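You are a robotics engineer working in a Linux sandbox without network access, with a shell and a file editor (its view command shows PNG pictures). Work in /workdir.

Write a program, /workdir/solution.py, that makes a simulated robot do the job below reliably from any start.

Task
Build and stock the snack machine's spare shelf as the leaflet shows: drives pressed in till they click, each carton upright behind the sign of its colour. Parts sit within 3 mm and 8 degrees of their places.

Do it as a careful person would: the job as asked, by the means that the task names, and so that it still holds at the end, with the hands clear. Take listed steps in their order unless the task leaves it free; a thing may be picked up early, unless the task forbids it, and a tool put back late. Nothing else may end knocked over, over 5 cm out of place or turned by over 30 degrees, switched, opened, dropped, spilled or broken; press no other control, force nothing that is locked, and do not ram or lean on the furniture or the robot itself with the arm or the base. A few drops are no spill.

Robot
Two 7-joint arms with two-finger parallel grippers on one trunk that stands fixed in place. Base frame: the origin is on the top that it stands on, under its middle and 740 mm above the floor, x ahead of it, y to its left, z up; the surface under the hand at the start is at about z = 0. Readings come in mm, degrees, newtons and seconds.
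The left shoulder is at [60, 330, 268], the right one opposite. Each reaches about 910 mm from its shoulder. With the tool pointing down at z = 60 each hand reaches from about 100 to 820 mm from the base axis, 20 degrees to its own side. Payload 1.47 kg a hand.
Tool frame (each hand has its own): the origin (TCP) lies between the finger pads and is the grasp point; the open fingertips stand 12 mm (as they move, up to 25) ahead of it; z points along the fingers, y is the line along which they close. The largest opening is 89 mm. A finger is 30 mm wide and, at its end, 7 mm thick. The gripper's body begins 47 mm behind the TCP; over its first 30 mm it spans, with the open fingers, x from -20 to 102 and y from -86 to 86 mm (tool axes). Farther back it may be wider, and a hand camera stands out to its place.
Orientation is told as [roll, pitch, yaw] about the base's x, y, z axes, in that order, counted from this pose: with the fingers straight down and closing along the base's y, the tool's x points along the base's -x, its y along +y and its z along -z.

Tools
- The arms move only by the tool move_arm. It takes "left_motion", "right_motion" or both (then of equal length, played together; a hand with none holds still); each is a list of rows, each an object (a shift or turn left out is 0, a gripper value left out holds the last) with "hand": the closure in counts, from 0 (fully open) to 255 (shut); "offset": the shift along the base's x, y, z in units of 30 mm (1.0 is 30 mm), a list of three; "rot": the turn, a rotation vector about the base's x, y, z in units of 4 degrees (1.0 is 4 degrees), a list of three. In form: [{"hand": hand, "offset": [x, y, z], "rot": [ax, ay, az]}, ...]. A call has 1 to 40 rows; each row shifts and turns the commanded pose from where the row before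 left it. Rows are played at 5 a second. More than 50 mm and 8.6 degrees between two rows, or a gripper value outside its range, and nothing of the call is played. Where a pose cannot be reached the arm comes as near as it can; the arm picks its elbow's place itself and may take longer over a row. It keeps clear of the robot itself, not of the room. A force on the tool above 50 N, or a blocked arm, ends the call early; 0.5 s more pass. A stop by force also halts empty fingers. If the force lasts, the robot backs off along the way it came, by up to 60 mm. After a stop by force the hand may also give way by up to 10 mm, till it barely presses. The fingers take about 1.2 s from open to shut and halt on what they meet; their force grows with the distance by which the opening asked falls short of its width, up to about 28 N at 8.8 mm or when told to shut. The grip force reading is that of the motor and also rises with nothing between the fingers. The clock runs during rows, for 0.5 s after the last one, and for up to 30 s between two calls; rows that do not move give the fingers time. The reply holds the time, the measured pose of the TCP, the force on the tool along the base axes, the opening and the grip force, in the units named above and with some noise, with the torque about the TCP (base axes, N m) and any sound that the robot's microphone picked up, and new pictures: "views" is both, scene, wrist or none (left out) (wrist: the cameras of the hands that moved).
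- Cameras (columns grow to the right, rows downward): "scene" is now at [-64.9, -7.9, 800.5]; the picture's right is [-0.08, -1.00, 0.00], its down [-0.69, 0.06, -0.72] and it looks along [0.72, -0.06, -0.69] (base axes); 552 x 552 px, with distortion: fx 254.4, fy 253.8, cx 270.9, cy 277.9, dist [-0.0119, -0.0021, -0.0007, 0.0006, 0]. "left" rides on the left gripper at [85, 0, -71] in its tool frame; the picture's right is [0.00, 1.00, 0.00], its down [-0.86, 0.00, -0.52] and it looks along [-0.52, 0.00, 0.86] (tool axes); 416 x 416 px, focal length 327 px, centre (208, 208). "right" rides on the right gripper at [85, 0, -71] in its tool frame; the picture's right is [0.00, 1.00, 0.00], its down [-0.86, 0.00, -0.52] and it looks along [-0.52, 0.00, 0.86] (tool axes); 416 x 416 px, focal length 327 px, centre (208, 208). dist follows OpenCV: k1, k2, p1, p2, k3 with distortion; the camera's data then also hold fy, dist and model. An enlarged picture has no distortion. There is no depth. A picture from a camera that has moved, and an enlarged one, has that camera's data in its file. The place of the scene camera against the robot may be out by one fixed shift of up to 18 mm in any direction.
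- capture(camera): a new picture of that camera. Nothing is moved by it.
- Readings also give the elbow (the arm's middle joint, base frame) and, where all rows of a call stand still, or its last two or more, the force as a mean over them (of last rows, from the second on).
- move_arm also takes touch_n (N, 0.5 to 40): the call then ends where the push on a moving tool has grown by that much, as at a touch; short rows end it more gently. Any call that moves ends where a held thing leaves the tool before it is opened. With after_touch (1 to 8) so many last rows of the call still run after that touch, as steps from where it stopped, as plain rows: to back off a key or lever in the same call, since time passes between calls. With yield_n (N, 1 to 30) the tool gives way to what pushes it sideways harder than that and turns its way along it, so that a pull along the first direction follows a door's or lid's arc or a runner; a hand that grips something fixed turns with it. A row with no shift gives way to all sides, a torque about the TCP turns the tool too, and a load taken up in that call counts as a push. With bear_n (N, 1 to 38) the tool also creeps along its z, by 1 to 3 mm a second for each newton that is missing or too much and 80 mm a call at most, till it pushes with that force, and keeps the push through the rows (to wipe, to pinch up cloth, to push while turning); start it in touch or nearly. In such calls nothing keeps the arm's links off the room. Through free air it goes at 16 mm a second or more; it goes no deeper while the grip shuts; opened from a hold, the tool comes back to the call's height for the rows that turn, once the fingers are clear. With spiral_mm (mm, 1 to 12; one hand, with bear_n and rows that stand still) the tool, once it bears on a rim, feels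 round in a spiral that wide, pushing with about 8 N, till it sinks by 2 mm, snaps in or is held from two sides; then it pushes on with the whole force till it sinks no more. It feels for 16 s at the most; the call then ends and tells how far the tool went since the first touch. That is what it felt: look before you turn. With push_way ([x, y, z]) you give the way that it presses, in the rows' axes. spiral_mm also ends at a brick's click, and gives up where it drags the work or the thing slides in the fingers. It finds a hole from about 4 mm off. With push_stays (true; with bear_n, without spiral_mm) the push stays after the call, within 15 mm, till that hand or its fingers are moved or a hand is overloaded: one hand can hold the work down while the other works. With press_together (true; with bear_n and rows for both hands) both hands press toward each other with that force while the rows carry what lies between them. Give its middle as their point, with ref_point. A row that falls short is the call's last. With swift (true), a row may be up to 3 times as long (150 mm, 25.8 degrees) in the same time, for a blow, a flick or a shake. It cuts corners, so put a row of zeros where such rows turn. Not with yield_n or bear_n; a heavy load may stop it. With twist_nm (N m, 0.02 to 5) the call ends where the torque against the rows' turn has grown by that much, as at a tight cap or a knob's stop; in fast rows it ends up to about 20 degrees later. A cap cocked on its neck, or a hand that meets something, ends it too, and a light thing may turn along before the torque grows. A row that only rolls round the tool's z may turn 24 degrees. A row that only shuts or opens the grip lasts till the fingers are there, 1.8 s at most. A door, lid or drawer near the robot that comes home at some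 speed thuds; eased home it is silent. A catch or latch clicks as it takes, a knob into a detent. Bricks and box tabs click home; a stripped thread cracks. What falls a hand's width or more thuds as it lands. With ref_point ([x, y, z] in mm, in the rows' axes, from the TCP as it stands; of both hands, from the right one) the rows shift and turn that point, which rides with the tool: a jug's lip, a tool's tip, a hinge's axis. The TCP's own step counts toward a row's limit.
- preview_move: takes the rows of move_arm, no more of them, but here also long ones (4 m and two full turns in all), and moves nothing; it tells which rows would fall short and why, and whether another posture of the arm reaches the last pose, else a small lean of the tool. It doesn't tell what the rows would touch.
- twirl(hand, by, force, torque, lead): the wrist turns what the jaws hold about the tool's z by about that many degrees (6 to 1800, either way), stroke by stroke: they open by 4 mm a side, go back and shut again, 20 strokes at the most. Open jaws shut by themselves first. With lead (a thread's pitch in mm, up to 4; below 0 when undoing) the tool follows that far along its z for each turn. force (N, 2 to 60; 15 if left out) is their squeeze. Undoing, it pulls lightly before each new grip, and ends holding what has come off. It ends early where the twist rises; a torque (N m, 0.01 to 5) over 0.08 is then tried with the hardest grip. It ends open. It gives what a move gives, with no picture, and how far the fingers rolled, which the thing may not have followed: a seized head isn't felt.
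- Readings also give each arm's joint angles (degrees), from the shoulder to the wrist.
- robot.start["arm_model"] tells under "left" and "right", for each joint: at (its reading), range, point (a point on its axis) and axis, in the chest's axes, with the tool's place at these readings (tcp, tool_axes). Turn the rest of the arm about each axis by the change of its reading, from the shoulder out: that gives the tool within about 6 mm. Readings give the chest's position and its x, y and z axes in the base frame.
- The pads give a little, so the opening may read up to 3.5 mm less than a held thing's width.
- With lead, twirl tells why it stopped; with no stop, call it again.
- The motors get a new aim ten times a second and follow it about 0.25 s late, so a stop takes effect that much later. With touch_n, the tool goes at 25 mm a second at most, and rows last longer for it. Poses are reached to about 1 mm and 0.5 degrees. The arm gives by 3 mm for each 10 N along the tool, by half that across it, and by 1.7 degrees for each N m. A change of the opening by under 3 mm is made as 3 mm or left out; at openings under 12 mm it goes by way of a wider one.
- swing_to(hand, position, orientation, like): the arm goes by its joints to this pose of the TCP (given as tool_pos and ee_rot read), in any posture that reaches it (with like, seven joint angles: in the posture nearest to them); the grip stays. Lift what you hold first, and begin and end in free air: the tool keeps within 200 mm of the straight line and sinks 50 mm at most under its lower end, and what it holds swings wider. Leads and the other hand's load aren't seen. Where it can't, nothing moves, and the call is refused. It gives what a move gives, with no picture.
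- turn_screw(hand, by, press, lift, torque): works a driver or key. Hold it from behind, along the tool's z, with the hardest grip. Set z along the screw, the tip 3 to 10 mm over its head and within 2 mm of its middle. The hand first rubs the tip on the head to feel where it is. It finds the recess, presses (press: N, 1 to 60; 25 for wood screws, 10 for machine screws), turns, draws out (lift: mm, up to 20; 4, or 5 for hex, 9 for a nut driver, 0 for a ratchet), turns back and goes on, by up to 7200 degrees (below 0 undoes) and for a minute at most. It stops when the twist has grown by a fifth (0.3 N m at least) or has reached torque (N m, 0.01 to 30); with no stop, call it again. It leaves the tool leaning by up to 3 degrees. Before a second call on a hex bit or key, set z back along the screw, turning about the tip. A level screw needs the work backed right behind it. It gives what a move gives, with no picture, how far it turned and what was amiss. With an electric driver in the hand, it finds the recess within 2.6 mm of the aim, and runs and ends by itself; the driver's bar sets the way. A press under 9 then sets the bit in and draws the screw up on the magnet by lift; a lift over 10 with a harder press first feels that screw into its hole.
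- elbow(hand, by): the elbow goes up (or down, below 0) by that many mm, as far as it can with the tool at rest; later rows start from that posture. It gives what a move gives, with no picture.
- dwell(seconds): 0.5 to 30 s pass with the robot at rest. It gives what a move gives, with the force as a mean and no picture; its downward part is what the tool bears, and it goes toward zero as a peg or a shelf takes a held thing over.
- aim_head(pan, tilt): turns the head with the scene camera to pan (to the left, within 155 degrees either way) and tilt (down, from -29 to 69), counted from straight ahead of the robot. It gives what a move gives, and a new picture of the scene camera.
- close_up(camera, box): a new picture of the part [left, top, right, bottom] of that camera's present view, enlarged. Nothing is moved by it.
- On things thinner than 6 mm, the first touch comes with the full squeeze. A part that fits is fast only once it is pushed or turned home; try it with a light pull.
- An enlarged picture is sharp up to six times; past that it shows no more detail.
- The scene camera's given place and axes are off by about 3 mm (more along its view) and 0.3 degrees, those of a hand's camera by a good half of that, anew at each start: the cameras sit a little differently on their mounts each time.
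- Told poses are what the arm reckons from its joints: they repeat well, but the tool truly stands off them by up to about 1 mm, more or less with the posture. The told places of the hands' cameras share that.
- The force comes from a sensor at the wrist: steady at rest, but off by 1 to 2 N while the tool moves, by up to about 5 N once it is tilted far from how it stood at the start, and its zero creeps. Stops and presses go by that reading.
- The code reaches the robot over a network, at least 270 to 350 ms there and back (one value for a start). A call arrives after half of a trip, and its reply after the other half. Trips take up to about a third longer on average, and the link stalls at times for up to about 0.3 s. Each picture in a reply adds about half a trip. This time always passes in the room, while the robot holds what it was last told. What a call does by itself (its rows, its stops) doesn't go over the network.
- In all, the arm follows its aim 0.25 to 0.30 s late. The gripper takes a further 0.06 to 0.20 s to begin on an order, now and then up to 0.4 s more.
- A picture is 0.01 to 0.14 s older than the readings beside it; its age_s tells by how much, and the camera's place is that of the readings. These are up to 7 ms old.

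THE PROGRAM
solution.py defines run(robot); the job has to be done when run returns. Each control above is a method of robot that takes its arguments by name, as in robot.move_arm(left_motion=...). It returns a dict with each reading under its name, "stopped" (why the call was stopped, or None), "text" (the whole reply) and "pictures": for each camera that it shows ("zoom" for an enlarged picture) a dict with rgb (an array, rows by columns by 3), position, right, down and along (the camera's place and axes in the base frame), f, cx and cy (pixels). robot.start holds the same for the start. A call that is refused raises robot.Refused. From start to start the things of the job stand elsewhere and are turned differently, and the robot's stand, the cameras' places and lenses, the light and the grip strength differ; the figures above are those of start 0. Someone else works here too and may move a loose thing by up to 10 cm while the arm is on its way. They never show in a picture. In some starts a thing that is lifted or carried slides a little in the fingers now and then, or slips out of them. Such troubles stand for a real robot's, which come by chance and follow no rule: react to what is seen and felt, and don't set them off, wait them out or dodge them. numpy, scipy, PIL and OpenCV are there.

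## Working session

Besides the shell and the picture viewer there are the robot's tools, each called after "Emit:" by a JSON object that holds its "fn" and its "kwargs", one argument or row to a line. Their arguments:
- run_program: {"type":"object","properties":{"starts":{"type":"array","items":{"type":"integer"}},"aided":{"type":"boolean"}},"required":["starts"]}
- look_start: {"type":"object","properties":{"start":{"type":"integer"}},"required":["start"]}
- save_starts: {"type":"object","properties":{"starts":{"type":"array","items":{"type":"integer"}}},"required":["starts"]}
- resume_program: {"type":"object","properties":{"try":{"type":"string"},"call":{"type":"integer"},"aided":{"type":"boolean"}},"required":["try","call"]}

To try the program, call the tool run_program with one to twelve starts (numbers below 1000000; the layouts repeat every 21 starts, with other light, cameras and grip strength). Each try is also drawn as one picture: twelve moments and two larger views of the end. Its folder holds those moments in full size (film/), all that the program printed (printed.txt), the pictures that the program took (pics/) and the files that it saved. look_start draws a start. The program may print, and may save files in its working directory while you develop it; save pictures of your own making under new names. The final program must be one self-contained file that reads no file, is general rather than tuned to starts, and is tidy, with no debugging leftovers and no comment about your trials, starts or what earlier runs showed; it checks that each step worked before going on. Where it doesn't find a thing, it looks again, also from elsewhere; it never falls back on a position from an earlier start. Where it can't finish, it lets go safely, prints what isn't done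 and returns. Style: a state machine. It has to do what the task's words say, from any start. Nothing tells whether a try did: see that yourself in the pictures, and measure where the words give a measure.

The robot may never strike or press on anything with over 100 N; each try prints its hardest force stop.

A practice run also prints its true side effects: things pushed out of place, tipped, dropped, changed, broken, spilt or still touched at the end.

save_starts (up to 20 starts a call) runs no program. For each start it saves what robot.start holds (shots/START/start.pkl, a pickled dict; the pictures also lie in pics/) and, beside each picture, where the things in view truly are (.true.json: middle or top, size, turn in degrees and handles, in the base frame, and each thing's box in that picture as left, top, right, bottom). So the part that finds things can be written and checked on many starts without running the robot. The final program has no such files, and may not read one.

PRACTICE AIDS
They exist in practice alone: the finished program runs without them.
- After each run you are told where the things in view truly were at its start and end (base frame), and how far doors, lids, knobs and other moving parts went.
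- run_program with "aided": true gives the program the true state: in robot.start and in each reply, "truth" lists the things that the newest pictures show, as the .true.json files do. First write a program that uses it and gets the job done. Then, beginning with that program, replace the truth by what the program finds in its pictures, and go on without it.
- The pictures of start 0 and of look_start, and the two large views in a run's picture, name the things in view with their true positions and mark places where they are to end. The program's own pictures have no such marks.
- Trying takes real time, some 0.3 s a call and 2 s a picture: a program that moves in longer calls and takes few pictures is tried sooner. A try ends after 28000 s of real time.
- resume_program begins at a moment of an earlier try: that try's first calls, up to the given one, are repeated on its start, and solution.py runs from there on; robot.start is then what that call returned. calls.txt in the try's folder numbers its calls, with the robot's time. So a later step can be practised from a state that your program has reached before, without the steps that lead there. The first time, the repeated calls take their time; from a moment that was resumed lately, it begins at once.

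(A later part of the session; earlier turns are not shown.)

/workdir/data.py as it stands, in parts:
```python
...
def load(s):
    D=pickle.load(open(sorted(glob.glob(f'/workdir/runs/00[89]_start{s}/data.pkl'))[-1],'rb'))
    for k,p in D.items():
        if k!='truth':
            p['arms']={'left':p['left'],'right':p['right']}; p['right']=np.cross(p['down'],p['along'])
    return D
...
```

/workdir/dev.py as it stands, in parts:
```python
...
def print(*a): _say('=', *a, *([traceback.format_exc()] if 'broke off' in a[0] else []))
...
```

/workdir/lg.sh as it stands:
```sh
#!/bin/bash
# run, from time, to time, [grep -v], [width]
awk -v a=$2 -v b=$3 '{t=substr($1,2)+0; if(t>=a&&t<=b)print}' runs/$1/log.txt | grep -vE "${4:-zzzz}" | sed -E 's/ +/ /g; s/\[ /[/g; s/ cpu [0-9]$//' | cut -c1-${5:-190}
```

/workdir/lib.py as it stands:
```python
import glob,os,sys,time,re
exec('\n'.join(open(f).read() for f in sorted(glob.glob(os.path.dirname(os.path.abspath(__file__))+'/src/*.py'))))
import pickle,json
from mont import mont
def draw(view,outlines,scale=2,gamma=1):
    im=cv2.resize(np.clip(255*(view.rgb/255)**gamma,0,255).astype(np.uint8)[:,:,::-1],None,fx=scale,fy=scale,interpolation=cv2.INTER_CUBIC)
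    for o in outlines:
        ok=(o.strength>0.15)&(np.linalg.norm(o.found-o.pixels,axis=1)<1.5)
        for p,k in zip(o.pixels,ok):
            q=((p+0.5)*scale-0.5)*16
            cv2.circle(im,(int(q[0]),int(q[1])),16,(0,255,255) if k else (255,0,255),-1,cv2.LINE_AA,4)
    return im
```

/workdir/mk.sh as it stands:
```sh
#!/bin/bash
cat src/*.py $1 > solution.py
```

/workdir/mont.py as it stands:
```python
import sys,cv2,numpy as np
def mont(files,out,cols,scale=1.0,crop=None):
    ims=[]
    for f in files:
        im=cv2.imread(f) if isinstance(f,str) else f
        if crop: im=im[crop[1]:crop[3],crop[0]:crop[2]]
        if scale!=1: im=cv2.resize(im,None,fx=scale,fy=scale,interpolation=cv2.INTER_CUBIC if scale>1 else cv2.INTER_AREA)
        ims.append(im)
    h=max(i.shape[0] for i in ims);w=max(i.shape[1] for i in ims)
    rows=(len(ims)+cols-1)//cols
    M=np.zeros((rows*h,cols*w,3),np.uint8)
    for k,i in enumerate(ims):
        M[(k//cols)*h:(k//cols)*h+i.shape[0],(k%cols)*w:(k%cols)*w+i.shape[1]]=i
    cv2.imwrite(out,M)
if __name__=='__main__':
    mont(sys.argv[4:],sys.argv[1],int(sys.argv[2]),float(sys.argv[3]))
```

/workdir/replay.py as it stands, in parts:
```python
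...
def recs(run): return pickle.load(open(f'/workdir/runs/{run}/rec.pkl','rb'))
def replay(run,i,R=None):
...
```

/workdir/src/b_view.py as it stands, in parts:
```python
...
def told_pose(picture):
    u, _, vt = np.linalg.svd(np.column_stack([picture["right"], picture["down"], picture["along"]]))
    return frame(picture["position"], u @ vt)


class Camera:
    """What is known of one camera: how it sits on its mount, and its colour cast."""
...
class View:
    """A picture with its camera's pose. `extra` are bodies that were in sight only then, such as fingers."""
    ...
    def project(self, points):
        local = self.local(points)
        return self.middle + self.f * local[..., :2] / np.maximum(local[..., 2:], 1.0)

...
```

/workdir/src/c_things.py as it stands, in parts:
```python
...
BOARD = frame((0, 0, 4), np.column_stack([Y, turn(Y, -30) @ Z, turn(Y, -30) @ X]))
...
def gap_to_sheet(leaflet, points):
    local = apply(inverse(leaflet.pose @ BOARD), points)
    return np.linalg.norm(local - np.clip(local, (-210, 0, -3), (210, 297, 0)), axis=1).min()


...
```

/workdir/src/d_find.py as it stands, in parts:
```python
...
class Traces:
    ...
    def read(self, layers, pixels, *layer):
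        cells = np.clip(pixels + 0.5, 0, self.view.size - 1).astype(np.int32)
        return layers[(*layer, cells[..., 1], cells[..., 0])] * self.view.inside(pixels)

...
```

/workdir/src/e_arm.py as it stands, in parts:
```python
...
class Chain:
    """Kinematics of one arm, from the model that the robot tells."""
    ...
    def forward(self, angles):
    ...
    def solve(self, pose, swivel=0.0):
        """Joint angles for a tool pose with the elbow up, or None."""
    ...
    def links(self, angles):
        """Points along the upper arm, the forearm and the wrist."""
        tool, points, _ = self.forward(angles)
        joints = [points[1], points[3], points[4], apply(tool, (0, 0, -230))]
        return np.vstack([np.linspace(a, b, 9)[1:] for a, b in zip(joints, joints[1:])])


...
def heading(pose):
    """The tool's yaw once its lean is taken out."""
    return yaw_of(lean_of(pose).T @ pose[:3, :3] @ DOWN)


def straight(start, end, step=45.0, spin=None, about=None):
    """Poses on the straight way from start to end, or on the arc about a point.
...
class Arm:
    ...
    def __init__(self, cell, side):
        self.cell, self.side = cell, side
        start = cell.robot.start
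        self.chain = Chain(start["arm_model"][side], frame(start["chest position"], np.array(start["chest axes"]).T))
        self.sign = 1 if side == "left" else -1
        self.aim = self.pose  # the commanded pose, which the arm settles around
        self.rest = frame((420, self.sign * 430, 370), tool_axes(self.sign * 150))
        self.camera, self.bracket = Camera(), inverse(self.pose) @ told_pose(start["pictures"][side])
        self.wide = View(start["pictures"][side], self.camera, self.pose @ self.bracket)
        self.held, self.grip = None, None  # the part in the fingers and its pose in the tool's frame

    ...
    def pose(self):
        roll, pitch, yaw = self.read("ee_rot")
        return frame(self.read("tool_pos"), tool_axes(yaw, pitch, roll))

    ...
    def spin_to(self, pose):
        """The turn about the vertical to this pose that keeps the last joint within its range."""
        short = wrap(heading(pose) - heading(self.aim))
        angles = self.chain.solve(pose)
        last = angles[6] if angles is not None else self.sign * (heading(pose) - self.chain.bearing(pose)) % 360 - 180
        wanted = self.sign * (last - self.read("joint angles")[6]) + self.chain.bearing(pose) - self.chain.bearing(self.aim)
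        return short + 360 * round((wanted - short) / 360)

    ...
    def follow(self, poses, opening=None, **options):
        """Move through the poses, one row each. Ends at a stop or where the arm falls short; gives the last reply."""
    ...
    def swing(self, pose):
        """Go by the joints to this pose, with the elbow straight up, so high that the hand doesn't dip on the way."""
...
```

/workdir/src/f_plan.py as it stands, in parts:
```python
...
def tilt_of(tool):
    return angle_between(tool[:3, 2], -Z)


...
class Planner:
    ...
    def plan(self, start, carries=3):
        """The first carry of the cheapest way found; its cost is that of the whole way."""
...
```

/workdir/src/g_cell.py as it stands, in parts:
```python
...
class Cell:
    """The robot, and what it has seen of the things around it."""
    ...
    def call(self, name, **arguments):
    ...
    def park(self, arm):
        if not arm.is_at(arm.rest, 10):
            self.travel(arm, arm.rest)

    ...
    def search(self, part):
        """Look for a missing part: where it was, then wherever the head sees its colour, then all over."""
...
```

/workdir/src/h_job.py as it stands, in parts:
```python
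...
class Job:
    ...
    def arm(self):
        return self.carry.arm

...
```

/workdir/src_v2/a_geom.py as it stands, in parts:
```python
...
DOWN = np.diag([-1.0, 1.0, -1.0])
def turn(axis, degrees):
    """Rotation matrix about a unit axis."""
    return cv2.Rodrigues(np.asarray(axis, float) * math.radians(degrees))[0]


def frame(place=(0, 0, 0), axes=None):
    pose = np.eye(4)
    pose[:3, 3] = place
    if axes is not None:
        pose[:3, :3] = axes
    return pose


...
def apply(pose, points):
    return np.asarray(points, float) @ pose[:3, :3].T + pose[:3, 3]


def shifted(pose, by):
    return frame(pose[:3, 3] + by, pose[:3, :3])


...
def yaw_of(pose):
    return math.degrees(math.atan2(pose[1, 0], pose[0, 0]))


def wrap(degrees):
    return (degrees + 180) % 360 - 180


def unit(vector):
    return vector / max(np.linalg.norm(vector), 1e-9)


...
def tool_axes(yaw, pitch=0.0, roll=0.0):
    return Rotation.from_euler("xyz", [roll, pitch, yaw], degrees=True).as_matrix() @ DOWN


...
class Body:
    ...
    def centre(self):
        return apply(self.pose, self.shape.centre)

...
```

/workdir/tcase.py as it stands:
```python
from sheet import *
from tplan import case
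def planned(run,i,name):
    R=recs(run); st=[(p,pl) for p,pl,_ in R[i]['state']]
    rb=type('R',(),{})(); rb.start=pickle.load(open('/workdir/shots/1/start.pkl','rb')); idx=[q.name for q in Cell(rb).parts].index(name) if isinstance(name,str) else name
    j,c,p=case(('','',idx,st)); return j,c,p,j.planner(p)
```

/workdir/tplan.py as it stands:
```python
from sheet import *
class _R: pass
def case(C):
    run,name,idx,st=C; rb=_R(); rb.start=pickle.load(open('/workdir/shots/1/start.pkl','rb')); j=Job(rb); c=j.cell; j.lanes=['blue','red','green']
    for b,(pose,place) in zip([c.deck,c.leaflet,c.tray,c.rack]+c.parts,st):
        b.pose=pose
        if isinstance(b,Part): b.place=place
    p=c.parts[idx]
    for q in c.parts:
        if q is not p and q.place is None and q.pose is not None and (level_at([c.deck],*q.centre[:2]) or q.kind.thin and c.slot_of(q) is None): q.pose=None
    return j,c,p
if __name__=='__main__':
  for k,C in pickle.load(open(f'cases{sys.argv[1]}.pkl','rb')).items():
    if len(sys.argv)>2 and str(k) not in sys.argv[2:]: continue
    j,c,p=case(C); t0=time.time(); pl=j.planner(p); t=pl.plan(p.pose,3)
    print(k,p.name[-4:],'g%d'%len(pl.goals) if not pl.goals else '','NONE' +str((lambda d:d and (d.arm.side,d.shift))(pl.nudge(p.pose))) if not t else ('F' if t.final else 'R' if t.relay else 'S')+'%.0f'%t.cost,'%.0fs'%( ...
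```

```bash
cd /workdir; python3 ev.py 021 700; grep -h "trays" runs/021*/log.txt | cut -c1-100 | awk 'NR%5==0'
```

```text
start44 .| drive SLIP193 S ..| pusher SLIP347 S | pusher miss*2 ok | pusher SLIP444 S | pusher miss ok | pusher/stage | pusher/stage ARMPRESS614 short614 ARMPRESS615 STOP615 back615 short622 S | pusher/stage ........| luesign noconf1119 ...| ecarton inj TRAYMOVED1298 S .
start46 .| drive/stage | drive ok presshome | drive/stage ARMPRESS285 STOP285 back285 S | drive/stage ..| pusher inj S ...| divider inj S NUDGE710 S | divider/relay SLIP745 short749 nograsp749 S | divider/relay ok | divider short862 ok | divider inj S | divider/relay ok | guard miss ok | eensign inj S | eensign/stage | eensign/relay ok | luesign inj alignlost1288 S ....| dcarton ok sits?1561
start48 ........| divider inj S | divider/relay SLIP540 hand_overlost540 back540 S | divider/relay ok | divider SLIP682 inj S | divider noconf719 | divider miss*3 ok ...| eensign inj insertlost1019 S | eensign noconf1068 | eensign noconf1083 | eensign noconf1087 .| dcarton SLIP1151 S .| ncarton inj S | ncarton/stage ..
start50 .| drive/stage nograsp163 S | drive/stage .| drive/stage inj insertlost315 S .....| divider inj alignlost604 S ..| divider inj S NUDGE814 S | divider/relay noconf843 NUDGE862 S | divider/relay noconf890 NUDGE910 S | divider/relay noconf938 NUDGE957 S | divider/relay noconf986 NUDGE1005 S | divider/relay noconf1033 noplan S | divider/relay noconf1064 noplan S | divider/relay noconf1096 noplan | guard inj TRAYMOVED1134 S | guard/relay ok | redsign miss ok | eensign SLIP1287 S ....| ecarton ok sits?1568 sits?1587 sits?1596 sits?1605
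start52 .....| pusher noconf311 ...| divider inj S | divider/relay ok .| guard liftlost657 SLIP658 S*2 .| eensign inj S | eensign/relay ok | redsign inj S | redsign miss ok .| ecarton inj S | ecarton/stage ..
start53 .| drive ok presshome | drive/stage | drive/stage | drive ok presshome*2 ...| divider inj TRAYMOVED573 S | divider/relay noconf599 | divider/relay noconf612 | divider/relay ok ..| divider inj S | divider/relay ok | guard inj S*2 | redsign inj TRAYMOVED1409 S | redsign nograsp1432 TRAYMOVED1445 S | redsign nograsp1470 TRAYMOVED1485 S | redsign nograsp1507 TRAYMOVED1520 S | redsign nograsp1542 S | redsign nograsp1592 S | redsign noconf1762 S | redsign noconf1949 S | luesign noconf2051 | luesign inj TRAYMOVED2091 S | eensign ok NUDGE2160 S NUDGE2198 TRAYMOVED2213 S NUDGE2247 TRAYMOVED2262 S noplan TRAYMOVED2278 S noplan S noplan*2 S noplan TRAYMOVED2346 S noplan | ncarton inj S | ncarton/stage 
start55 ..| drive/stage | drive ok S .| pusher ok noplan S ......| redsign inj TRAYMOVED768 S ....| ncarton inj alignlost988 TRAYMOVED1005 S sits?1054 | ncarton/stage noconf1085 | ncarton/stage noconf1101 | ncarton/stage noconf1115 | ncarton/stage | ncarton/stage .| ecarton ok sits?1291
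start58 | drive SLIP130 S .........| divider inj S .| guard inj S ...| redsign inj S NUDGE955 S | redsign/stage | redsign/relay ok | ncarton inj alignlost1135 S ..
[1298 #597]    trays [-0.3 -0.2 -0.1] [-2.5  0.7  0.5] MOVED
[751 #339]    trays [-0.1 -0.   0. ] [-0.3  1.1 -0.3] 
[558 #253]    trays [ 0.4 -0.1  0.1] [-0.  0. -0.] 
[166 #67]    trays [ 0.1  0.  -0.1] [ 0.1 -0.2  0.2] 
[866 #392]    trays [ 0.1 -0.  -0. ] [ 0. -0.  0.] 
[1072 #474]    trays [ 0.2  0.  -0. ] [ 0. -0.  0.] 
[844 #375]    trays [-0.1  0.1  0.1] [ 0.2  0.1 -0.1] 
[836 #356]    trays [-0.  -0.4 -0.1] [ 0.3 -2.4  0. ] 
[1485 #600]    trays [ 0. -0. -0.] [-11.5  -0.4   0.6] MOVED
[1955 #765]    trays [-0.2 -0.1 -0.1] [-0. -0. -0.] 
[2278 #890]    trays [ 0.  0. -0.] [-4.9 -0.2  0.1] MOVED
[288 #123]    trays [ 0.3 -0.1  0.1] [-0.  -0.1  0.1] 
[586 #272]    trays [0. 0. 0.] [ 0.1 -0.1 -0. ] 
```

```bash
cd /workdir; ./lg.sh 021_start44 590 630 'follow_deck' 330; echo; ./lg.sh 021_start46 255 300 'follow_deck' 330
```

```text
[590 #255] confirm r67 pusher True 1.0 [590. 169.9 28. ] moved [0. -0.1 -0.1 -0. 0. 0.4] | err [0.1 0. -0.1] tilt 90 yaw -120.0
[590 #255] CHECK > CHOOSE
[590 #255] CHOOSE > APPROACH pusher [590. 169.9 28. ] left to stage [590. 140. 8.] cost 10.0 w23 open 39/35 tilt 30/60 tcp [0. 16.8 29.5]
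[597 #259] confirm r68 pusher True 1.0 [590.2 169.9 28. ] moved [0.2 -0. -0.2 0. -0. 0. ] | err [0. 0. -0.3] tilt 90 yaw -120.0
[597 #259] APPROACH > GRASP
[607 #263] GRASP > CARRY_OVER width 23.3 F [-0.9 0.5 -0.1] grip 28.1
[614 #264] ! PRESSED move_arm ar: 44 N [-61.8 71.7 59.3 129.1 -61.8 -6.5 -31.2] [14.5 -21.6 -23.4 112.9 -8.4 87.2 -37.1]
[614 #264] SHORT left [4.5 -0.9 9.4 0. -0.9 0.1] [-61.8 71.7 59.3 129.1 -61.8 -6.5 -31.2] [-0.9 0. 1.3] ['the left wrist leant on something, up to 29 N', 'hardest press of base, trunk or arm so far: 44 N']
[615 #265] ! PRESSED move_arm ar: 56 N [-61.7 71.5 59.5 129. -61.9 -6.8 -31.3] [14.5 -21.6 -23.4 112.9 -8.4 87.2 -37.2]
[615 #265] ! move_arm stopped in row 1 (left hand): the arm was blocked (forearm on something outside); the commanded pose is now the measured | None
[615 #265] SHORT left [6.1 -2. 12.5 0. -1.5 -0.1] [-61.7 71.5 59.5 129. -61.9 -6.8 -31.3] [-0.8 0.2 1.3] ['the left wrist leant on something, up to 37 N', 'hardest press of base, trunk or arm so far: 56 N', 'stops so far: 1', 'stopped in row 1 (left hand): the arm was blocked (forearm on something outside); the commanded pose is
[615 #265] CARRY_OVER > LOST width 23.3 F [-0.8 0.2 1.3] grip 27.6
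[615 #265] LOST > PUT_BACK
[622 #266] SHORT left [-0.8 -0.4 -3.3 -0.1 -0.3 0.6] [6.9 19.1 14.4 131.4 42.2 0.4 128. ] [-0.3 0.5 0.6] ['the left wrist leant on something, up to 13 N', 'hardest press of base, trunk or arm so far: 56 N', 'stops so far: 1']
[627 #268] touch left at [590.7 168.1 45.5] short [-0.6 -0.8 3.3] F [-0.9 0.5 0.7] T [-0.03, -0.1, 0.01]

[257 #108] ! move_arm stopped in row 11 (right hand): the force on the tool changed by as much as was asked; the commanded pose now lies on th | snap
[257 #108] touch right at [545.8 30.3 71. ] short [-0.1 0. 38. ] F [-0.6 -0.3 0.9] T [-0.01, -0.01, 0.01]
[259 #109] PRESS_HOME > CHOOSE
[259 #109] CHOOSE > APPROACH drive [600.1 225.2 23. ] left to stage [590. 230. 8.] cost 9.2 w44 open 60/56 tilt 30/60 tcp [0. 29.2 26.4]
[270 #113] confirm r28 drive True 0.97 [600.2 225.8 23. ] moved [0.2 0.6 -0.4 0. -0. -0. ] | none near
[270 #113] APPROACH > GRASP
[280 #117] GRASP > CARRY_OVER width 44.2 F [-0.6 0.3 -0.4] grip 26.5
[285 #118] ! PRESSED move_arm ar: 85 N [-20.4 49.3 18.3 79.9 26.8 82.2 -141.4] [6. -20.9 -17.1 113.6 -6. 86.5 -39.5]
[285 #118] ! move_arm stopped in row 15 (left hand): the arm was blocked (upper arm on something outside); the commanded pose is now the measu | None
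[285 #118] SHORT left [0.9 -3.9 20.9 6. -11.6 -2.1] [-20.4 49.3 18.3 79.9 26.8 82.2 -141.4] [-0.3 -1.2 -2. ] ['the left upper arm leant on something, up to 85 N', 'hardest press of base, trunk or arm so far: 85 N', 'stops so far: 1', 'stopped in row 15 (left hand): the arm was blocked (upper arm on something outside); the comman
[285 #118] CARRY_OVER > LOST width 44.2 F [-0.3 -1.2 -2. ] grip 27.6
[285 #118] LOST > PUT_BACK
[292 #120] touch left at [593.6 223.4 52.5] short [0.4 -0.9 3.1] F [-0.2 0.6 0.4] T [-0.08, 0.02, -0.05]
[296 #122] PUT_BACK > CHOOSE
[296 #122] CHOOSE > SEARCH
[300 #125] trays [-0.4 0. 0.1] [1.3 -0.3 0.3] 
```

```bash
cd /workdir; python3 - <<'E'
from tcase import *
for run,i,ang,name in (('021_start44',68,[-61.8,71.7,59.3,129.1,-61.8,-6.5,-31.2],'pusher'),('021_start46',28,[-20.4,49.3,18.3,79.9,26.8,82.2,-141.4],'drive')):
    R=recs(run); j,c,p,pl=planned(run,i,R[i]['part'])
    ch=c.left.chain; tool,pts,_=ch.forward(np.array(ang)); L=ch.links(np.array(ang))
    print(run,'leaflet',c.leaflet.pose[:3,3],yaw_of(c.leaflet.pose),'sheet corners',apply(c.leaflet.pose@BOARD,[(-210,297,0),(210,297,0)]))
    print(' tool',tool[:3,3],tilt_of(tool),heading(tool),'elbow',pts[3],'gaps',np.array([gap_to_sheet(c.leaflet,q[None]) for q in L]))
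    car=pl.plan(p.pose); a=p.pose@car.hold.tool; b=car.target@car.hold.tool
    print(' plan',car.arm.side,car.cost,a[:3,3],tilt_of(a),heading(a),'->',b[:3,3],tilt_of(b),heading(b))
    for t in (a,shifted(a,120*Z),shifted(b,120*Z),b):
        an=ch.solve(t); print('   ',an,gap_to_sheet(c.leaflet,ch.links(an)),t[:3,2].round(2).tolist())
    for sp in (wrap(heading(b)-heading(a)),wrap(heading(b)-heading(a))-360*np.sign(wrap(heading(b)-heading(a)))):
      print('  spin',sp,[ (lambda an: None if an is None else round(gap_to_sheet(c.leaflet,ch.links(an))))(ch.solve(t)) for t in straight(shifted(a,60*Z),shifted(b,60*Z),40,sp)])
E
```

```text
021_start44 leaflet [283.9 -41.3   0. ] -0.8923208859243772 sheet corners [[ 132.2 -249.   261.2]
 [ 138.7  171.   261.2]]
 tool [586.  153.8  68.6] 60.50440780206686 119.60228965219018 elbow [235.4 561.3 334.5] gaps [196.2 220.6 248.1 277.7 309.  341.4 374.7 408.7 385.8 364.  343.  323.  304.3 287.  271.5 258.  262.9 268.1 273.6 279.2 285.1 291.2 297.4 303.8]
 plan left 9.977878340338798 [591.4 169.1  44.8] 29.999963153700737 -29.64783449810453 -> [581.6 154.6  37.5] 59.99999999999999 119.99999999999999
    [ 23.1  25.4   0.  124.1  78.4   3.3  96. ] 161.89293603267362 [0.43, -0.25, -0.87]
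    [ 17.7   6.9   0.  131.5  26.4  13.4 143.8] 174.46501767738522 [0.43, -0.25, -0.87]
    [   6.1   11.1    0.   130.2   96.9   44.8 -134.2] 174.8407927984406 [0.43, -0.75, -0.5]
    [   5.3   29.3    0.   125.9  109.1   48.4 -152.8] 169.4056497410064 [0.43, -0.75, -0.5]
  spin 149.64783449810454 [170, 170, 170, 170, 170, 171, 171, 171, 171, 171, 171, 171, None, None, None, None, 172, 172, 172, 172]
  spin -210.35216550189546 [170, 170, 170, 170, 170, 170, 170, 171, 171, 171, 171, 171, 171, 171, 171, 172, 172, 172, 172, 172, 172, 172, 172, 172, 172]
021_start46 leaflet [269.9  42.9   0. ] 3.5005561281490953 sheet corners [[ 134.5 -175.8  261.2]
 [ 108.8  243.4  261.2]]
 tool [605.9 251.8  77.1] 49.18235041346529 54.25237256077614 elbow [304.6 403.3 421.3] gaps [100.8 114.9 137.8 166.  197.2 230.2 264.4 299.2 319.  341.6 364.5 387.8 411.3 435.1 459.1 483.3 486.1 488.9 491.7 494.5 497.3 500.1 503.1 506.3]
 plan left 9.165288335339236 [593.4 223.3  52.2] 29.99992702589636 15.567295117689552 -> [604.6 255.3  34.4] 59.99999999999999 59.99999999999997
    [  9.3  22.    0.  126.4 -72.5  12.8 -86. ] 96.22666698710927 [0.48, 0.13, -0.87]
    [  12.9    5.1    0.   129.9  -38.4   22.6 -118.7] 102.1351201174932 [0.48, 0.13, -0.87]
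    [ -10.9   51.3    0.    65.5   43.   106.3 -135.3] 97.370515011018 [-0.43, -0.75, -0.5]
    [ -10.3   63.1    0.    63.8   41.9   98.4 -141.9] 95.5413425028548 [-0.43, -0.75, -0.5]
  spin 44.43270488231042 [99, 99, 99, 99, 98, 98, 98, 97, 97, 97, 97, 97, 96]
  spin -315.5672951176896 [99, 99, 99, 99, None, 99, 99, 99, 99, 99, 99, 99, 98, 98, 98, 98, 98, 98, 98, 98, 98, 98, 97, 97, 97, 97, 97, 97, 97, 97, 97, 97, 97, 97, 97, 97, 97, 97, 96]
```

```bash
cd /workdir; ls runs/021_start46 runs/021_start46/film; sed -n 116,120p runs/021_start46/calls.txt | cut -c1-300; python3 - <<'E'
from tcase import *
j,c,p,pl=planned('021_start44',68,'pusher')
ch=c.left.chain
print(ch.range.T)
for ang in ([-61.8,71.7,59.3,129.1,-61.8,-6.5,-31.2],[-20.4,49.3,18.3,79.9,26.8,82.2,-141.4],[0,0,0,90,0,90,0]):
    t,pts,ax=ch.forward(np.array(ang,float)); print(np.hstack([pts,ax*10]),t[:3,3])
print([(q.name,q.centre) for q in c.parts if q.place is None and q.pose is not None and q.centre[1]>0])
for n in range(20):
    t=json.load(open(glob.glob(f'/workdir/shots/{n}/**/*scene.true.json',recursive=True)[0])); t=t if isinstance(t,list) else t.get('things',t)
    print(n,[(x['name'][:14],[round(v) for v in (x.get('centre') or x.get('top') or x.get('middle'))],x.get('yaw')) for x in t if 'leaf' in x['name']],end='; ')
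E
```

```text
runs/021_start46:
calls.txt
film
film.png
log.txt
pics
printed.txt
rec.pkl
solution.py

runs/021_start46/film:
00_0s.png
01_36s.png
02_102s.png
03_168s.png
04_264s.png
05_365s.png
06_566s.png
07_783s.png
08_964s.png
09_1137s.png
10_1408s.png
11_1584s.png
116 278.8 s move_arm
117 280.3 s move_arm
118 285.1 s move_arm
119 288.5 s move_arm
120 292.5 s move_arm
[[-175. -116. -175.   -3. -175.  -95. -175.]
 [ 175.  118.  175.  181.  175.  178.  175.]]
[[ 60.2 330.  268.    0.    0.  -10. ]
 [ 60.2 330.  268.   -8.8   4.7   0. ]
 [191.7 575.2 360.   -4.5  -8.4  -3.1]
 [235.4 561.3 334.5  -3.2   4.8  -8.2]
 [427.7 347.5 133.   -3.6   7.3   5.7]
 [427.7 347.5 133.    6.2   6.5  -4.4]
 [520.  266.3 142.4  -4.4   7.5   4.9]] [586.  153.8  68.6]
[[ 60.2 330.  268.    0.    0.  -10. ]
 [ 60.2 330.  268.   -3.5   9.4   0. ]
 [268.5 407.4 459.   -7.1  -2.6  -6.5]
 [304.6 403.3 421.3  -1.4   9.6  -2.4]
 [624.7 414.  277.3  -8.    0.3   5.9]
 [624.7 414.  277.3  -3.8   7.3  -5.6]
 [656.9 353.1 175.1   3.4   6.8   6.5]] [605.9 251.8  77.1]
[[ 60.2 330.  268.    0.    0.  -10. ]
 [ 60.2 330.  268.    0.   10.    0. ]
 [ 60.3 330.  561.   -0.    0.  -10. ]
 [112.7 330.  561.    0.   10.    0. ]
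 [455.2 330.  638.5 -10.    0.    0. ]
 [455.2 330.  638.5   0.   10.   -0. ]
 [531.2 330.  541.5   0.   -0.   10. ]] [531.2 330.  391.7]
[('pusher', array([590. , 169.9,  28. ])), ('red carton', array([410.3, 134.1,  55.5])), ('green carton', array([398.2, 227.9,  55.5])), ('blue carton', array([394.7, 319. ,  55.5]))]
0 []; 1 []; 2 []; 3 []; 4 []; 5 []; 6 []; 7 []; 8 []; 9 []; 10 []; 11 []; 12 []; 13 []; 14 []; 15 []; 16 []; 17 []; 18 []; 19 []; 
```

View /workdir/runs/021_start46/film.png

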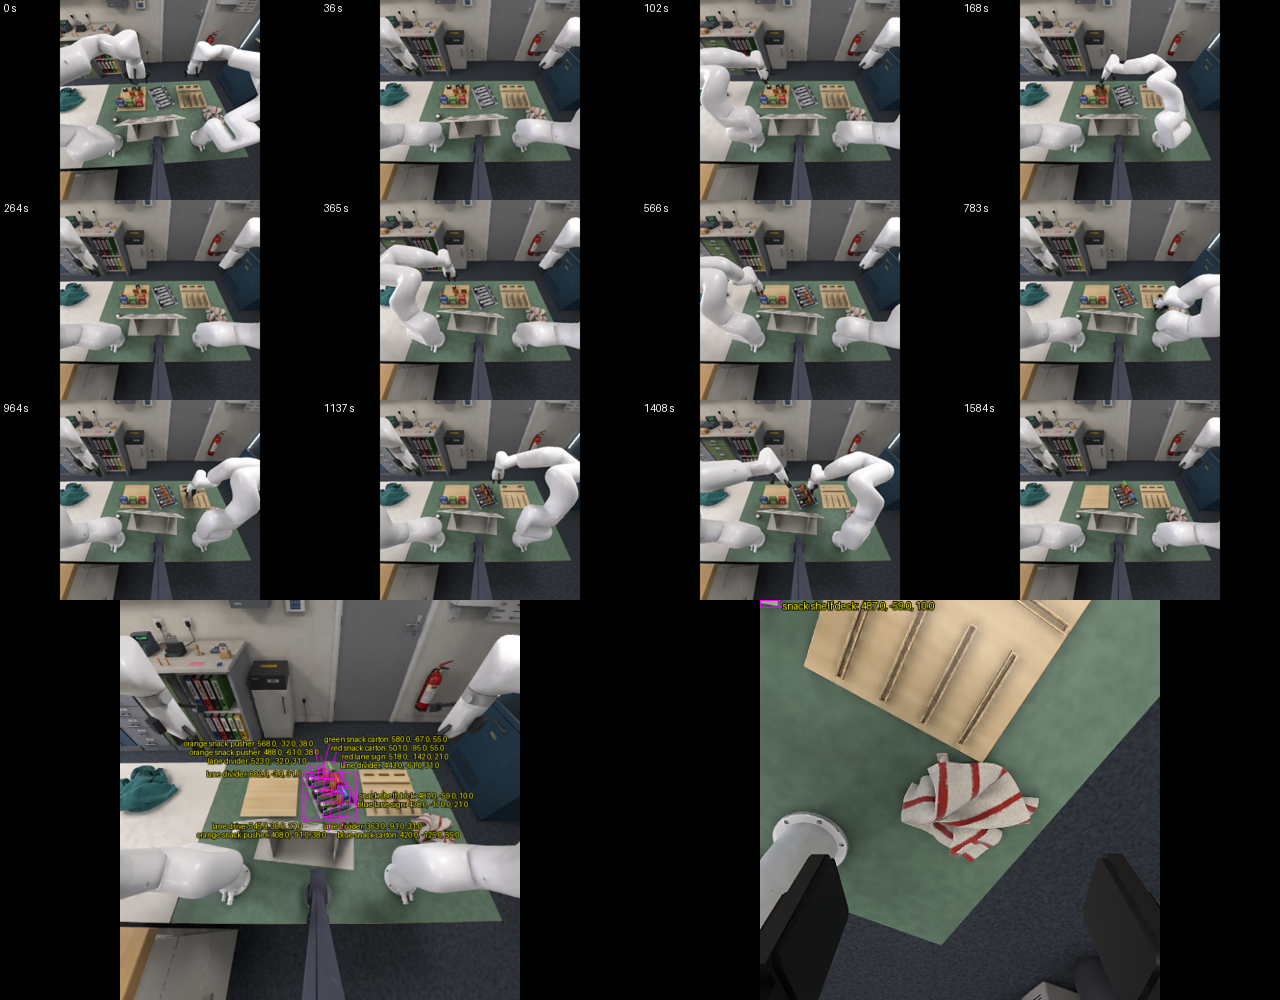

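```bash
cd /workdir; python3 - <<'E'
import cv2,numpy as np
ims=[cv2.imread(f'runs/021_start46/film/{f}.png') for f in ('04_264s','05_365s','06_566s','02_102s')]
print(ims[0].shape)
cv2.imwrite('v/a.png',np.vstack([np.hstack([cv2.resize(i[220:470,0:300],None,fx=2,fy=2,interpolation=cv2.INTER_CUBIC) for i in ims[k:k+2]]) for k in (0,2)]))
E
```

```text
(400, 640, 3)
```

View /workdir/v/a.png

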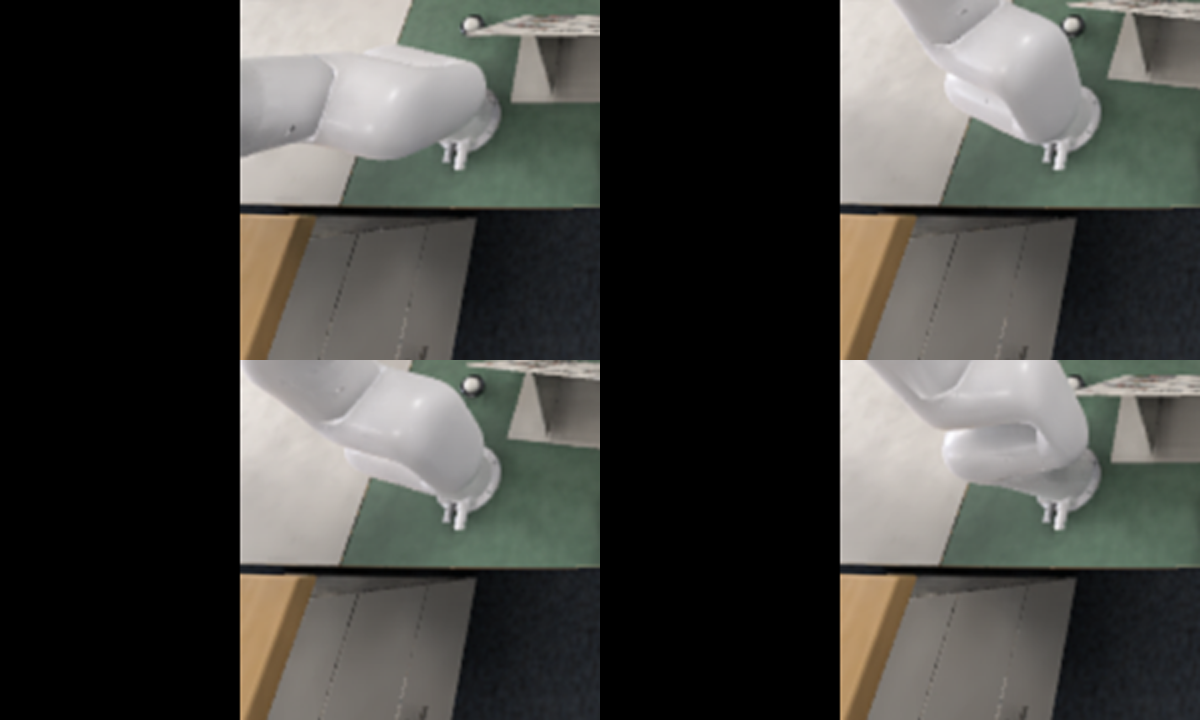

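```bash
cd /workdir; python3 - <<'E'
from replay import *
seen={}
for f in sorted(glob.glob('runs/*/rec.pkl')):
    n=int(re.search(r'start(\d+)',f)[1])
    try: R=pickle.load(open(f,'rb')); lp=R[-1]['state'][1][0]
    except Exception as e: continue
    cs=apply(lp@BOARD,[(-210,297,0),(210,297,0)])
    seen.setdefault(n%21,[]).append((n,round(math.dist(cs[0,:2],(60,-330))),round(math.dist(cs[1,:2],(60,330))),lp[:2,3].round().tolist(),round(yaw_of(lp))))
for k in sorted(seen): print(k,sorted(set((a,b,c) for a,b,c,_,_ in seen[k])),seen[k][-1][3:])
E
grep -h "leant on" runs/*/log.txt | grep -o "the [a-z]* [a-z ]* leant on [a-z ]*" | sort | uniq -c; grep -l "PRESSED" runs/*/log.txt
```

```text
0 [(21, 111, 169)] ([276.0, -33.0], 2)
1 [(1, 161, 112), (22, 161, 113)] ([273.0, 30.0], 5)
2 [(2, 103, 175), (44, 109, 177)] ([284.0, -41.0], -1)
3 [(3, 168, 103), (24, 175, 113)] ([281.0, 36.0], -3)
4 [(4, 171, 99), (46, 171, 99)] ([270.0, 43.0], 4)
5 [(5, 160, 131), (26, 160, 132)] ([281.0, 20.0], 9)
6 [(6, 140, 162), (48, 129, 164)] ([290.0, -21.0], 1)
7 [(7, 171, 156), (28, 171, 157)] ([319.0, 11.0], -1)
8 [(8, 118, 155), (50, 115, 170)] ([282.0, -32.0], 0)
9 [(9, 105, 156), (30, 119, 166)] ([273.0, -24.0], 6)
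10 [(10, 166, 135), (52, 166, 133)] ([289.0, 19.0], -5)
11 [(11, 136, 155), (53, 135, 155)] ([290.0, -12.0], -1)
12 [(12, 143, 163), (33, 152, 156)] ([299.0, -2.0], -6)
13 [(13, 137, 157), (55, 138, 157)] ([288.0, -13.0], -6)
14 [(14, 133, 197), (35, 130, 206)] ([318.0, -54.0], 1)
15 [(15, 220, 108), (36, 221, 107)] ([312.0, 76.0], 3)
16 [(16, 160, 126), (58, 159, 126)] ([280.0, 18.0], -3)
17 [(17, 113, 161)] ([272.0, -31.0], -5)
18 [(18, 128, 144), (39, 128, 146)] ([275.0, -10.0], 0)
19 [(40, 114, 182)] ([288.0, -41.0], 2)
      1 the left forearm leant on something
      2 the left upper arm leant on something
      3 the left wrist leant on something
runs/021_start44/log.txt
runs/021_start46/log.txt
```

```bash
cd /workdir; cat > e3.py <<'E'


import pickle
def run(robot):
    c = Cell(robot); out = []; log = []
    for arm in c.arms: c.park(arm)
    def go(arm, ang):
        pose = arm.chain.forward(np.array(ang, float))[0]
        o = Rotation.from_matrix(pose[:3, :3] @ DOWN).as_euler("xyz", degrees=True)
        r = c.call("swing_to", hand=arm.side, position=pose[:3, 3].tolist(), orientation=o.tolist(), like=list(map(float, ang)))
        arm.aim = arm.pose
    for arm in c.arms:
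        s = arm.chain.sense * arm.sign
        pic = c.call("aim_head", pan=arm.sign * 70, tilt=55)["pictures"]["scene"]
        for ang in ([-20 * -s, 0, 0, 90, 0, 90, 0], [69 * s, 0, 0, 90, 0, 90, 0], [69 * s, 50, 0, 130, 0, 80, 0], [20 * s, 0, 0, 90, 0, 90, 0], [-21 * s, -20, 0, 90, 0, 110, 0]):
            try: go(arm, ang)
            except Exception as e: print('refused', ang, e); continue
            z = c.call("close_up", camera="scene", box=[176, 176, 376, 376])["pictures"]["zoom"]
            out.append((arm.side, arm.read("joint angles"), z))
        c.park(arm); arm.swing(arm.rest)
    c.call("aim_head", pan=0, tilt=57)
    for arm in c.arms:
        g = arm.sign
        goals = [frame((600, g * 250, 250), tool_axes(g * 90)), frame((600, g * 250, 250), turn(unit(np.array([1., -.3, 0])), g * 30) @ tool_axes(g * 15)),
                 frame((600, g * 250, 250), turn(unit(np.array([1., -.6 * g, 0])), -g * 60) @ tool_axes(g * 60)), frame((500, -g * 60, 250), tool_axes(g * 90)), frame((450, g * 400, 250), tool_axes(g * 170)),
                 frame((590, g * 170, 220), turn(Y, -30) @ tool_axes(g * 60)), frame((590, g * 170, 220), turn(X, -g * 60) @ tool_axes(g * 120)), arm.rest]
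        for goal in goals:
            poses = straight(arm.aim, goal, 45, arm.spin_to(goal))
            for k in range(0, len(poses), 4):
                a0, j0 = arm.aim, arm.read("joint angles"); r = arm.follow(poses[k:k + 4])
                log.append((arm.side, a0, poses[k:k + 4], j0, arm.read("joint angles"), arm.pose, r["text"]))
            if goal is goals[2] or goal is goals[6]:
                j0 = arm.read("joint angles"); r = c.call("elbow", hand=arm.side, by=200); print('elbow', j0, arm.read("joint angles"), [l for l in r['text'].split('\n') if not l.startswith(('left', 'right', 'chest', 'head', 'time'))])
    pickle.dump((out, log, robot.start['arm_model']), open('e3.pkl', 'wb'))
E
./mk.sh e3.py
```

```text
(no output)
```

Emit:
{"fn": "run_program", "kwargs": {
  "starts": [7],
  "aided": true
}}

```text
start 7: the program ran to its end; ended at 147 s after 82 calls; force stops 2, the hardest at 76 N; side effects: none; picture: runs/022_start7/film.png
truly, at the start (base frame, mm): snack shelf deck middle [524.0, 31.0, 10.0], turned -81.0 degrees; lane divider middle [420.0, -365.0, 32.0], turned 90.0 degrees; lane divider middle [420.0, -305.0, 32.0], turned 90.0 degrees; lane divider middle [420.0, -245.0, 32.0], turned 90.0 degrees; lane divider middle [420.0, -185.0, 32.0], turned 90.0 degrees; front guard middle [540.0, -275.0, 25.0], turned 90.0 degrees; blue lane sign middle [600.0, -190.0, 22.0], turned 90.0 degrees; red lane sign middle [600.0, -360.0, 22.0], turned 90.0 degrees; green lane sign middle [600.0, -275.0, 22.0], turned 90.0 degrees; orange snack pusher middle [464.0, 253.0, 39.0], turned -133.0 degrees; blue snack carton middle [404.0, 426.0, 56.0], turned -136.0 degrees; orange snack pusher middle [466.0, 335.0,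 39.0], turned 107.0 degrees; red snack carton middle [395.0, 250.0, 56.0], turned 90.0 degrees; orange snack pusher middle [496.0, 431.0, 39.0], turned 12.0 degrees; green snack carton middle [395.0, 335.0, 56.0], turned 90.0 degrees; lane drive middle [590.0, 250.0, 28.0], turned 90.0 degrees
truly, at the end (base frame, mm): snack shelf deck middle [524.0, 31.0, 10.0], turned -81.0 degrees; lane divider middle [420.0, -365.0, 32.0], turned 90.0 degrees; lane divider middle [420.0, -305.0, 32.0], turned 90.0 degrees; lane divider middle [420.0, -245.0, 32.0], turned 90.0 degrees; lane divider middle [420.0, -185.0, 32.0], turned 90.0 degrees; front guard middle [540.0, -275.0, 25.0], turned 90.0 degrees; blue lane sign middle [600.0, -190.0, 22.0], turned 90.0 degrees; red lane sign middle [600.0, -360.0, 22.0], turned 90.0 degrees; green lane sign middle [600.0, -275.0, 22.0], turned 90.0 degrees; orange snack pusher middle [464.0, 253.0, 39.0], turned -133.0 degrees; blue snack carton middle [404.0, 426.0, 56.0], turned -136.0 degrees; orange snack pusher middle [466.0, 335.0, 39.0], turned 107.0 degrees; red snack carton middle [395.0, 250.0, 56.0], turned 90.0 degrees; orange snack pusher middle [496.0, 431.0, 39.0], turned 12.0 degrees; green snack carton middle [395.0, 335.0, 56.0], turned 90.0 degrees; lane drive middle [590.0, 250.0, 28.0], turned 90.0 degrees
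elbow [ -20.9   47.1   18.5   60.7   34.7  110.2 -122.4] [ -20.9   47.1   18.5   60.7   34.7  110.2 -122.4] ['stops so far: 2, the hardest at 76 N']
elbow [ -2.3  19.8  -1.9 107.1  63.6  75.7 -94.8] [ -2.3  19.8  -1.9 107.1  63.6  75.7 -94.9] ['stops so far: 2, the hardest at 76 N']
elbow [ -23.    47.    22.    61.7   32.9  108.9 -121.5] [ -23.    47.    22.    61.8   32.9  108.9 -121.5] ['stops so far: 2, the hardest at 76 N']
elbow [ -4.3  19.8   0.3 107.2  63.2  75.3 -94.6] [ -4.3  19.7   0.3 107.5  63.3  75.2 -94.8] ['stops so far: 2, the hardest at 76 N']
```

```bash
cd /workdir; ./mk.sh dev.py; python3 - <<'E'
from lib import *
np.set_printoptions(suppress=True,precision=0,linewidth=200)
out,log,model=pickle.load(open('runs/022_start7/e3.pkl','rb'))
for s,a,z in out: print(s,a)
for side,a0,poses,j0,j1,pose,text in log:
    if side=='left': print(j1,[l[:110] for l in text.split('\n') if not l.startswith(('left', 'right', 'chest', 'head', 'time','stops so'))])
ims=[cv2.resize(z['rgb'][:,:,::-1],(300,300),interpolation=cv2.INTER_AREA) for _,_,z in out]
while len(ims)<10: ims.append(ims[0]*0)
cv2.imwrite('v/a.png',np.vstack([np.hstack(ims[:5]),np.hstack(ims[5:])]))
E
head -24 runs/022_start7/calls.txt | tr '\n' ';'
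```

```text
left [-14.  -0.  -6.  90.  -0.  90.   0.]
left [-38.   0. -31.  90.   0.  90.   0.]
left [-57.  31. -12. 116.   0.  83.  -0.]
left [-22.   0.   2.  90.  -0.  90.   0.]
left [ 21. -20.   0.  90.   0. 110.  -0.]
right [-11.   0.  -9.  90.  -0.  90.   0.]
right [-35.   0. -34.  90.  -0.  90.   0.]
right [-57.  36. -11. 117.   1.  84.  -1.]
right [-22.   0.   2.  90.   0.  90.   0.]
right [ 21. -20.  -0.  90.   0. 110.  -0.]
[ -6.  -6.   4. 110.   0.  76. -62.] []
[ -0.  14.  10.  96.  -2.  70. -80.] []
[   2.   13.   12.   98.  -16.   70. -100.] []
[   5.   14.   15.   99.  -29.   71. -121.] []
[   6.   15.   16.   99.  -36.   73. -131.] []
[  -4.   19.   16.   89.   -6.   78. -138.] []
[ -13.   30.   16.   75.   17.   93. -135.] []
[ -21.   47.   18.   61.   35.  110. -122.] []
[  -4.   21.   18.   90.   26.   81. -100.] []
[ 20.  20.  19.  90.   1.  71. -56.] []
[ 27.  24.  18.  84.  -8.  74. -44.] []
[ 17.   1.  11. 112.  -0.  67. -33.] []
[  6. -13.   1. 127.   0.  66. -24.] []
[ -3. -15.  -7. 129.  -2.  66. -18.] []
[  4. -14.  -5. 132.  -2.  54. -40.] []
[ 11. -10.  -2. 133.  -4.  40. -62.] []
[ 15.  -3.   1. 131. -14.  29. -78.] []
[ 16.   1.   2. 128. -23.  24. -84.] []
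[  12.    3.    2.  124.   28.   32. -108.] []
[   5.    9.   -1.  116.   52.   53. -107.] []
[ -2.  20.  -2. 107.  64.  76. -95.] []
[ -2.  -2.  -8. 114.  34.  77. -67.] []
[ -7. -17.  -6. 113.   5.  85. -47.] []
[ -9. -20.  -6. 114.  -2.  86. -44.] []
1 4.8 s move_arm;2 7.0 s swing_to;3 11.8 s move_arm;4 13.9 s aim_head;5 15.9 s swing_to;6 16.2 s close_up;7 19.2 s swing_to;8 19.5 s close_up;9 21.5 s swing_to;10 21.9 s close_up;11 24.7 s swing_to;12 25.1 s close_up;13 27.9 s swing_to;14 28.2 s close_up;15 31.5 s move_arm;16 33.1 s swing_to;17 36.1 s aim_head;18 38.2 s swing_to;19 38.5 s close_up;20 41.7 s swing_to;21 42.0 s close_up;22 44.1 s swing_to;23 44.4 s close_up;24 46.5 s swing_to;
```

View /workdir/v/a.png

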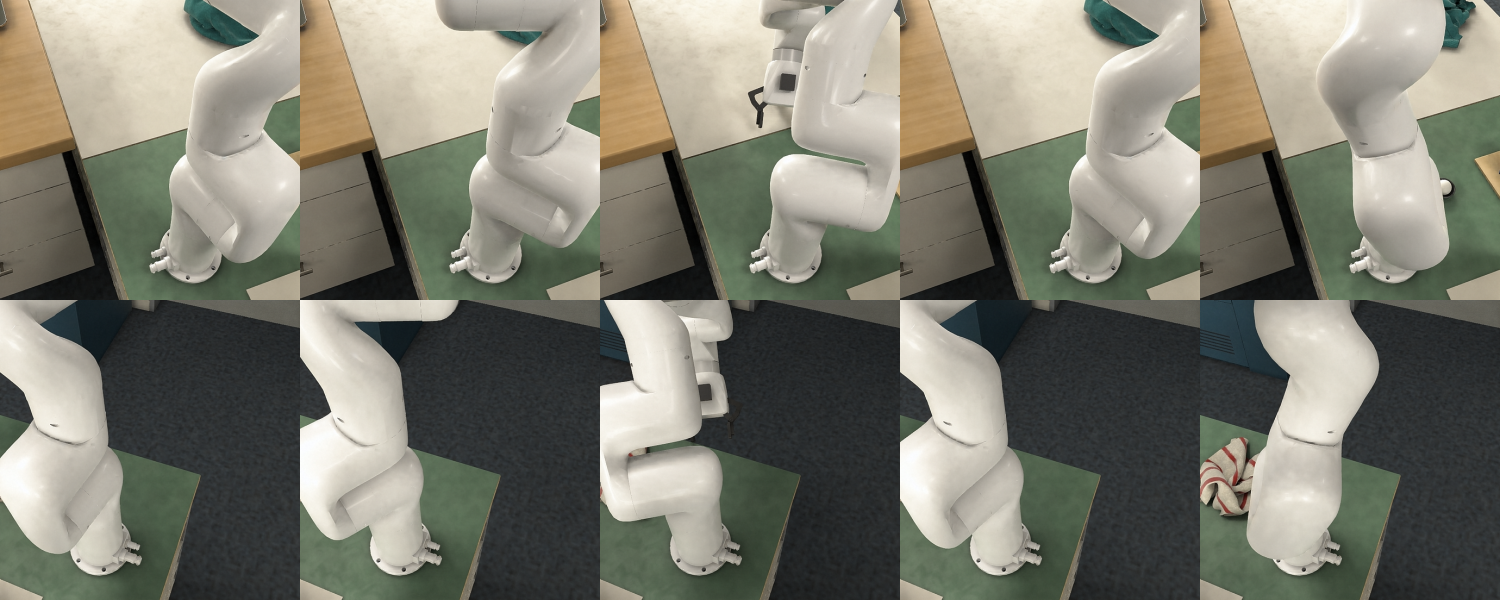

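```bash
cd /workdir; python3 - <<'E'
from replay import *
out,log,model=pickle.load(open('runs/022_start7/e3.pkl','rb'))
st=pickle.load(open('shots/7/start.pkl','rb')); ch=Chain(model['left'],frame(st["chest position"], np.array(st["chest axes"]).T))
c,p,vs,r=replay('020_start28',5)
ims=[]
for k in (0,1,2,4):
    s,a,z=out[k]; cam=Camera(); v=View(z,cam,told_pose(z)); im=np.ascontiguousarray(z['rgb'][:,:,::-1]); sc=600/im.shape[0]; im=cv2.resize(im,(600,600))
    t,pts,ax=ch.forward(a); up=-ax[2]; side=-ax[1]; fw=np.cross(up,side)
    def poly(P,col): cv2.polylines(im,[np.int32((v.project(np.array(P))+.5)*sc)],True,col,1,cv2.LINE_AA)
    ang=np.linspace(0,6.283,30)
    poly([(60+63*np.cos(q),330+63*np.sin(q),3) for q in ang],(0,0,255))
    for vv,col in ((100,(255,0,0)),(135,(0,0,255))):
        poly([pts[1]+side*vv+45*(np.cos(q)*fw+np.sin(q)*up) for q in ang],col)
        poly([pts[1]+side*vv+up*h+fw*w for h,w in ((0,-45),(150,-45),(150,45),(0,45))],col)
    poly([pts[1]+up*192+45*(np.cos(q)*fw+np.sin(q)*side) for q in ang],(0,255,0))
    ims.append(im)
cv2.imwrite('v/a.png',np.vstack([np.hstack(ims[:2]),np.hstack(ims[2:])]))
E
```

```text
(no output)
```

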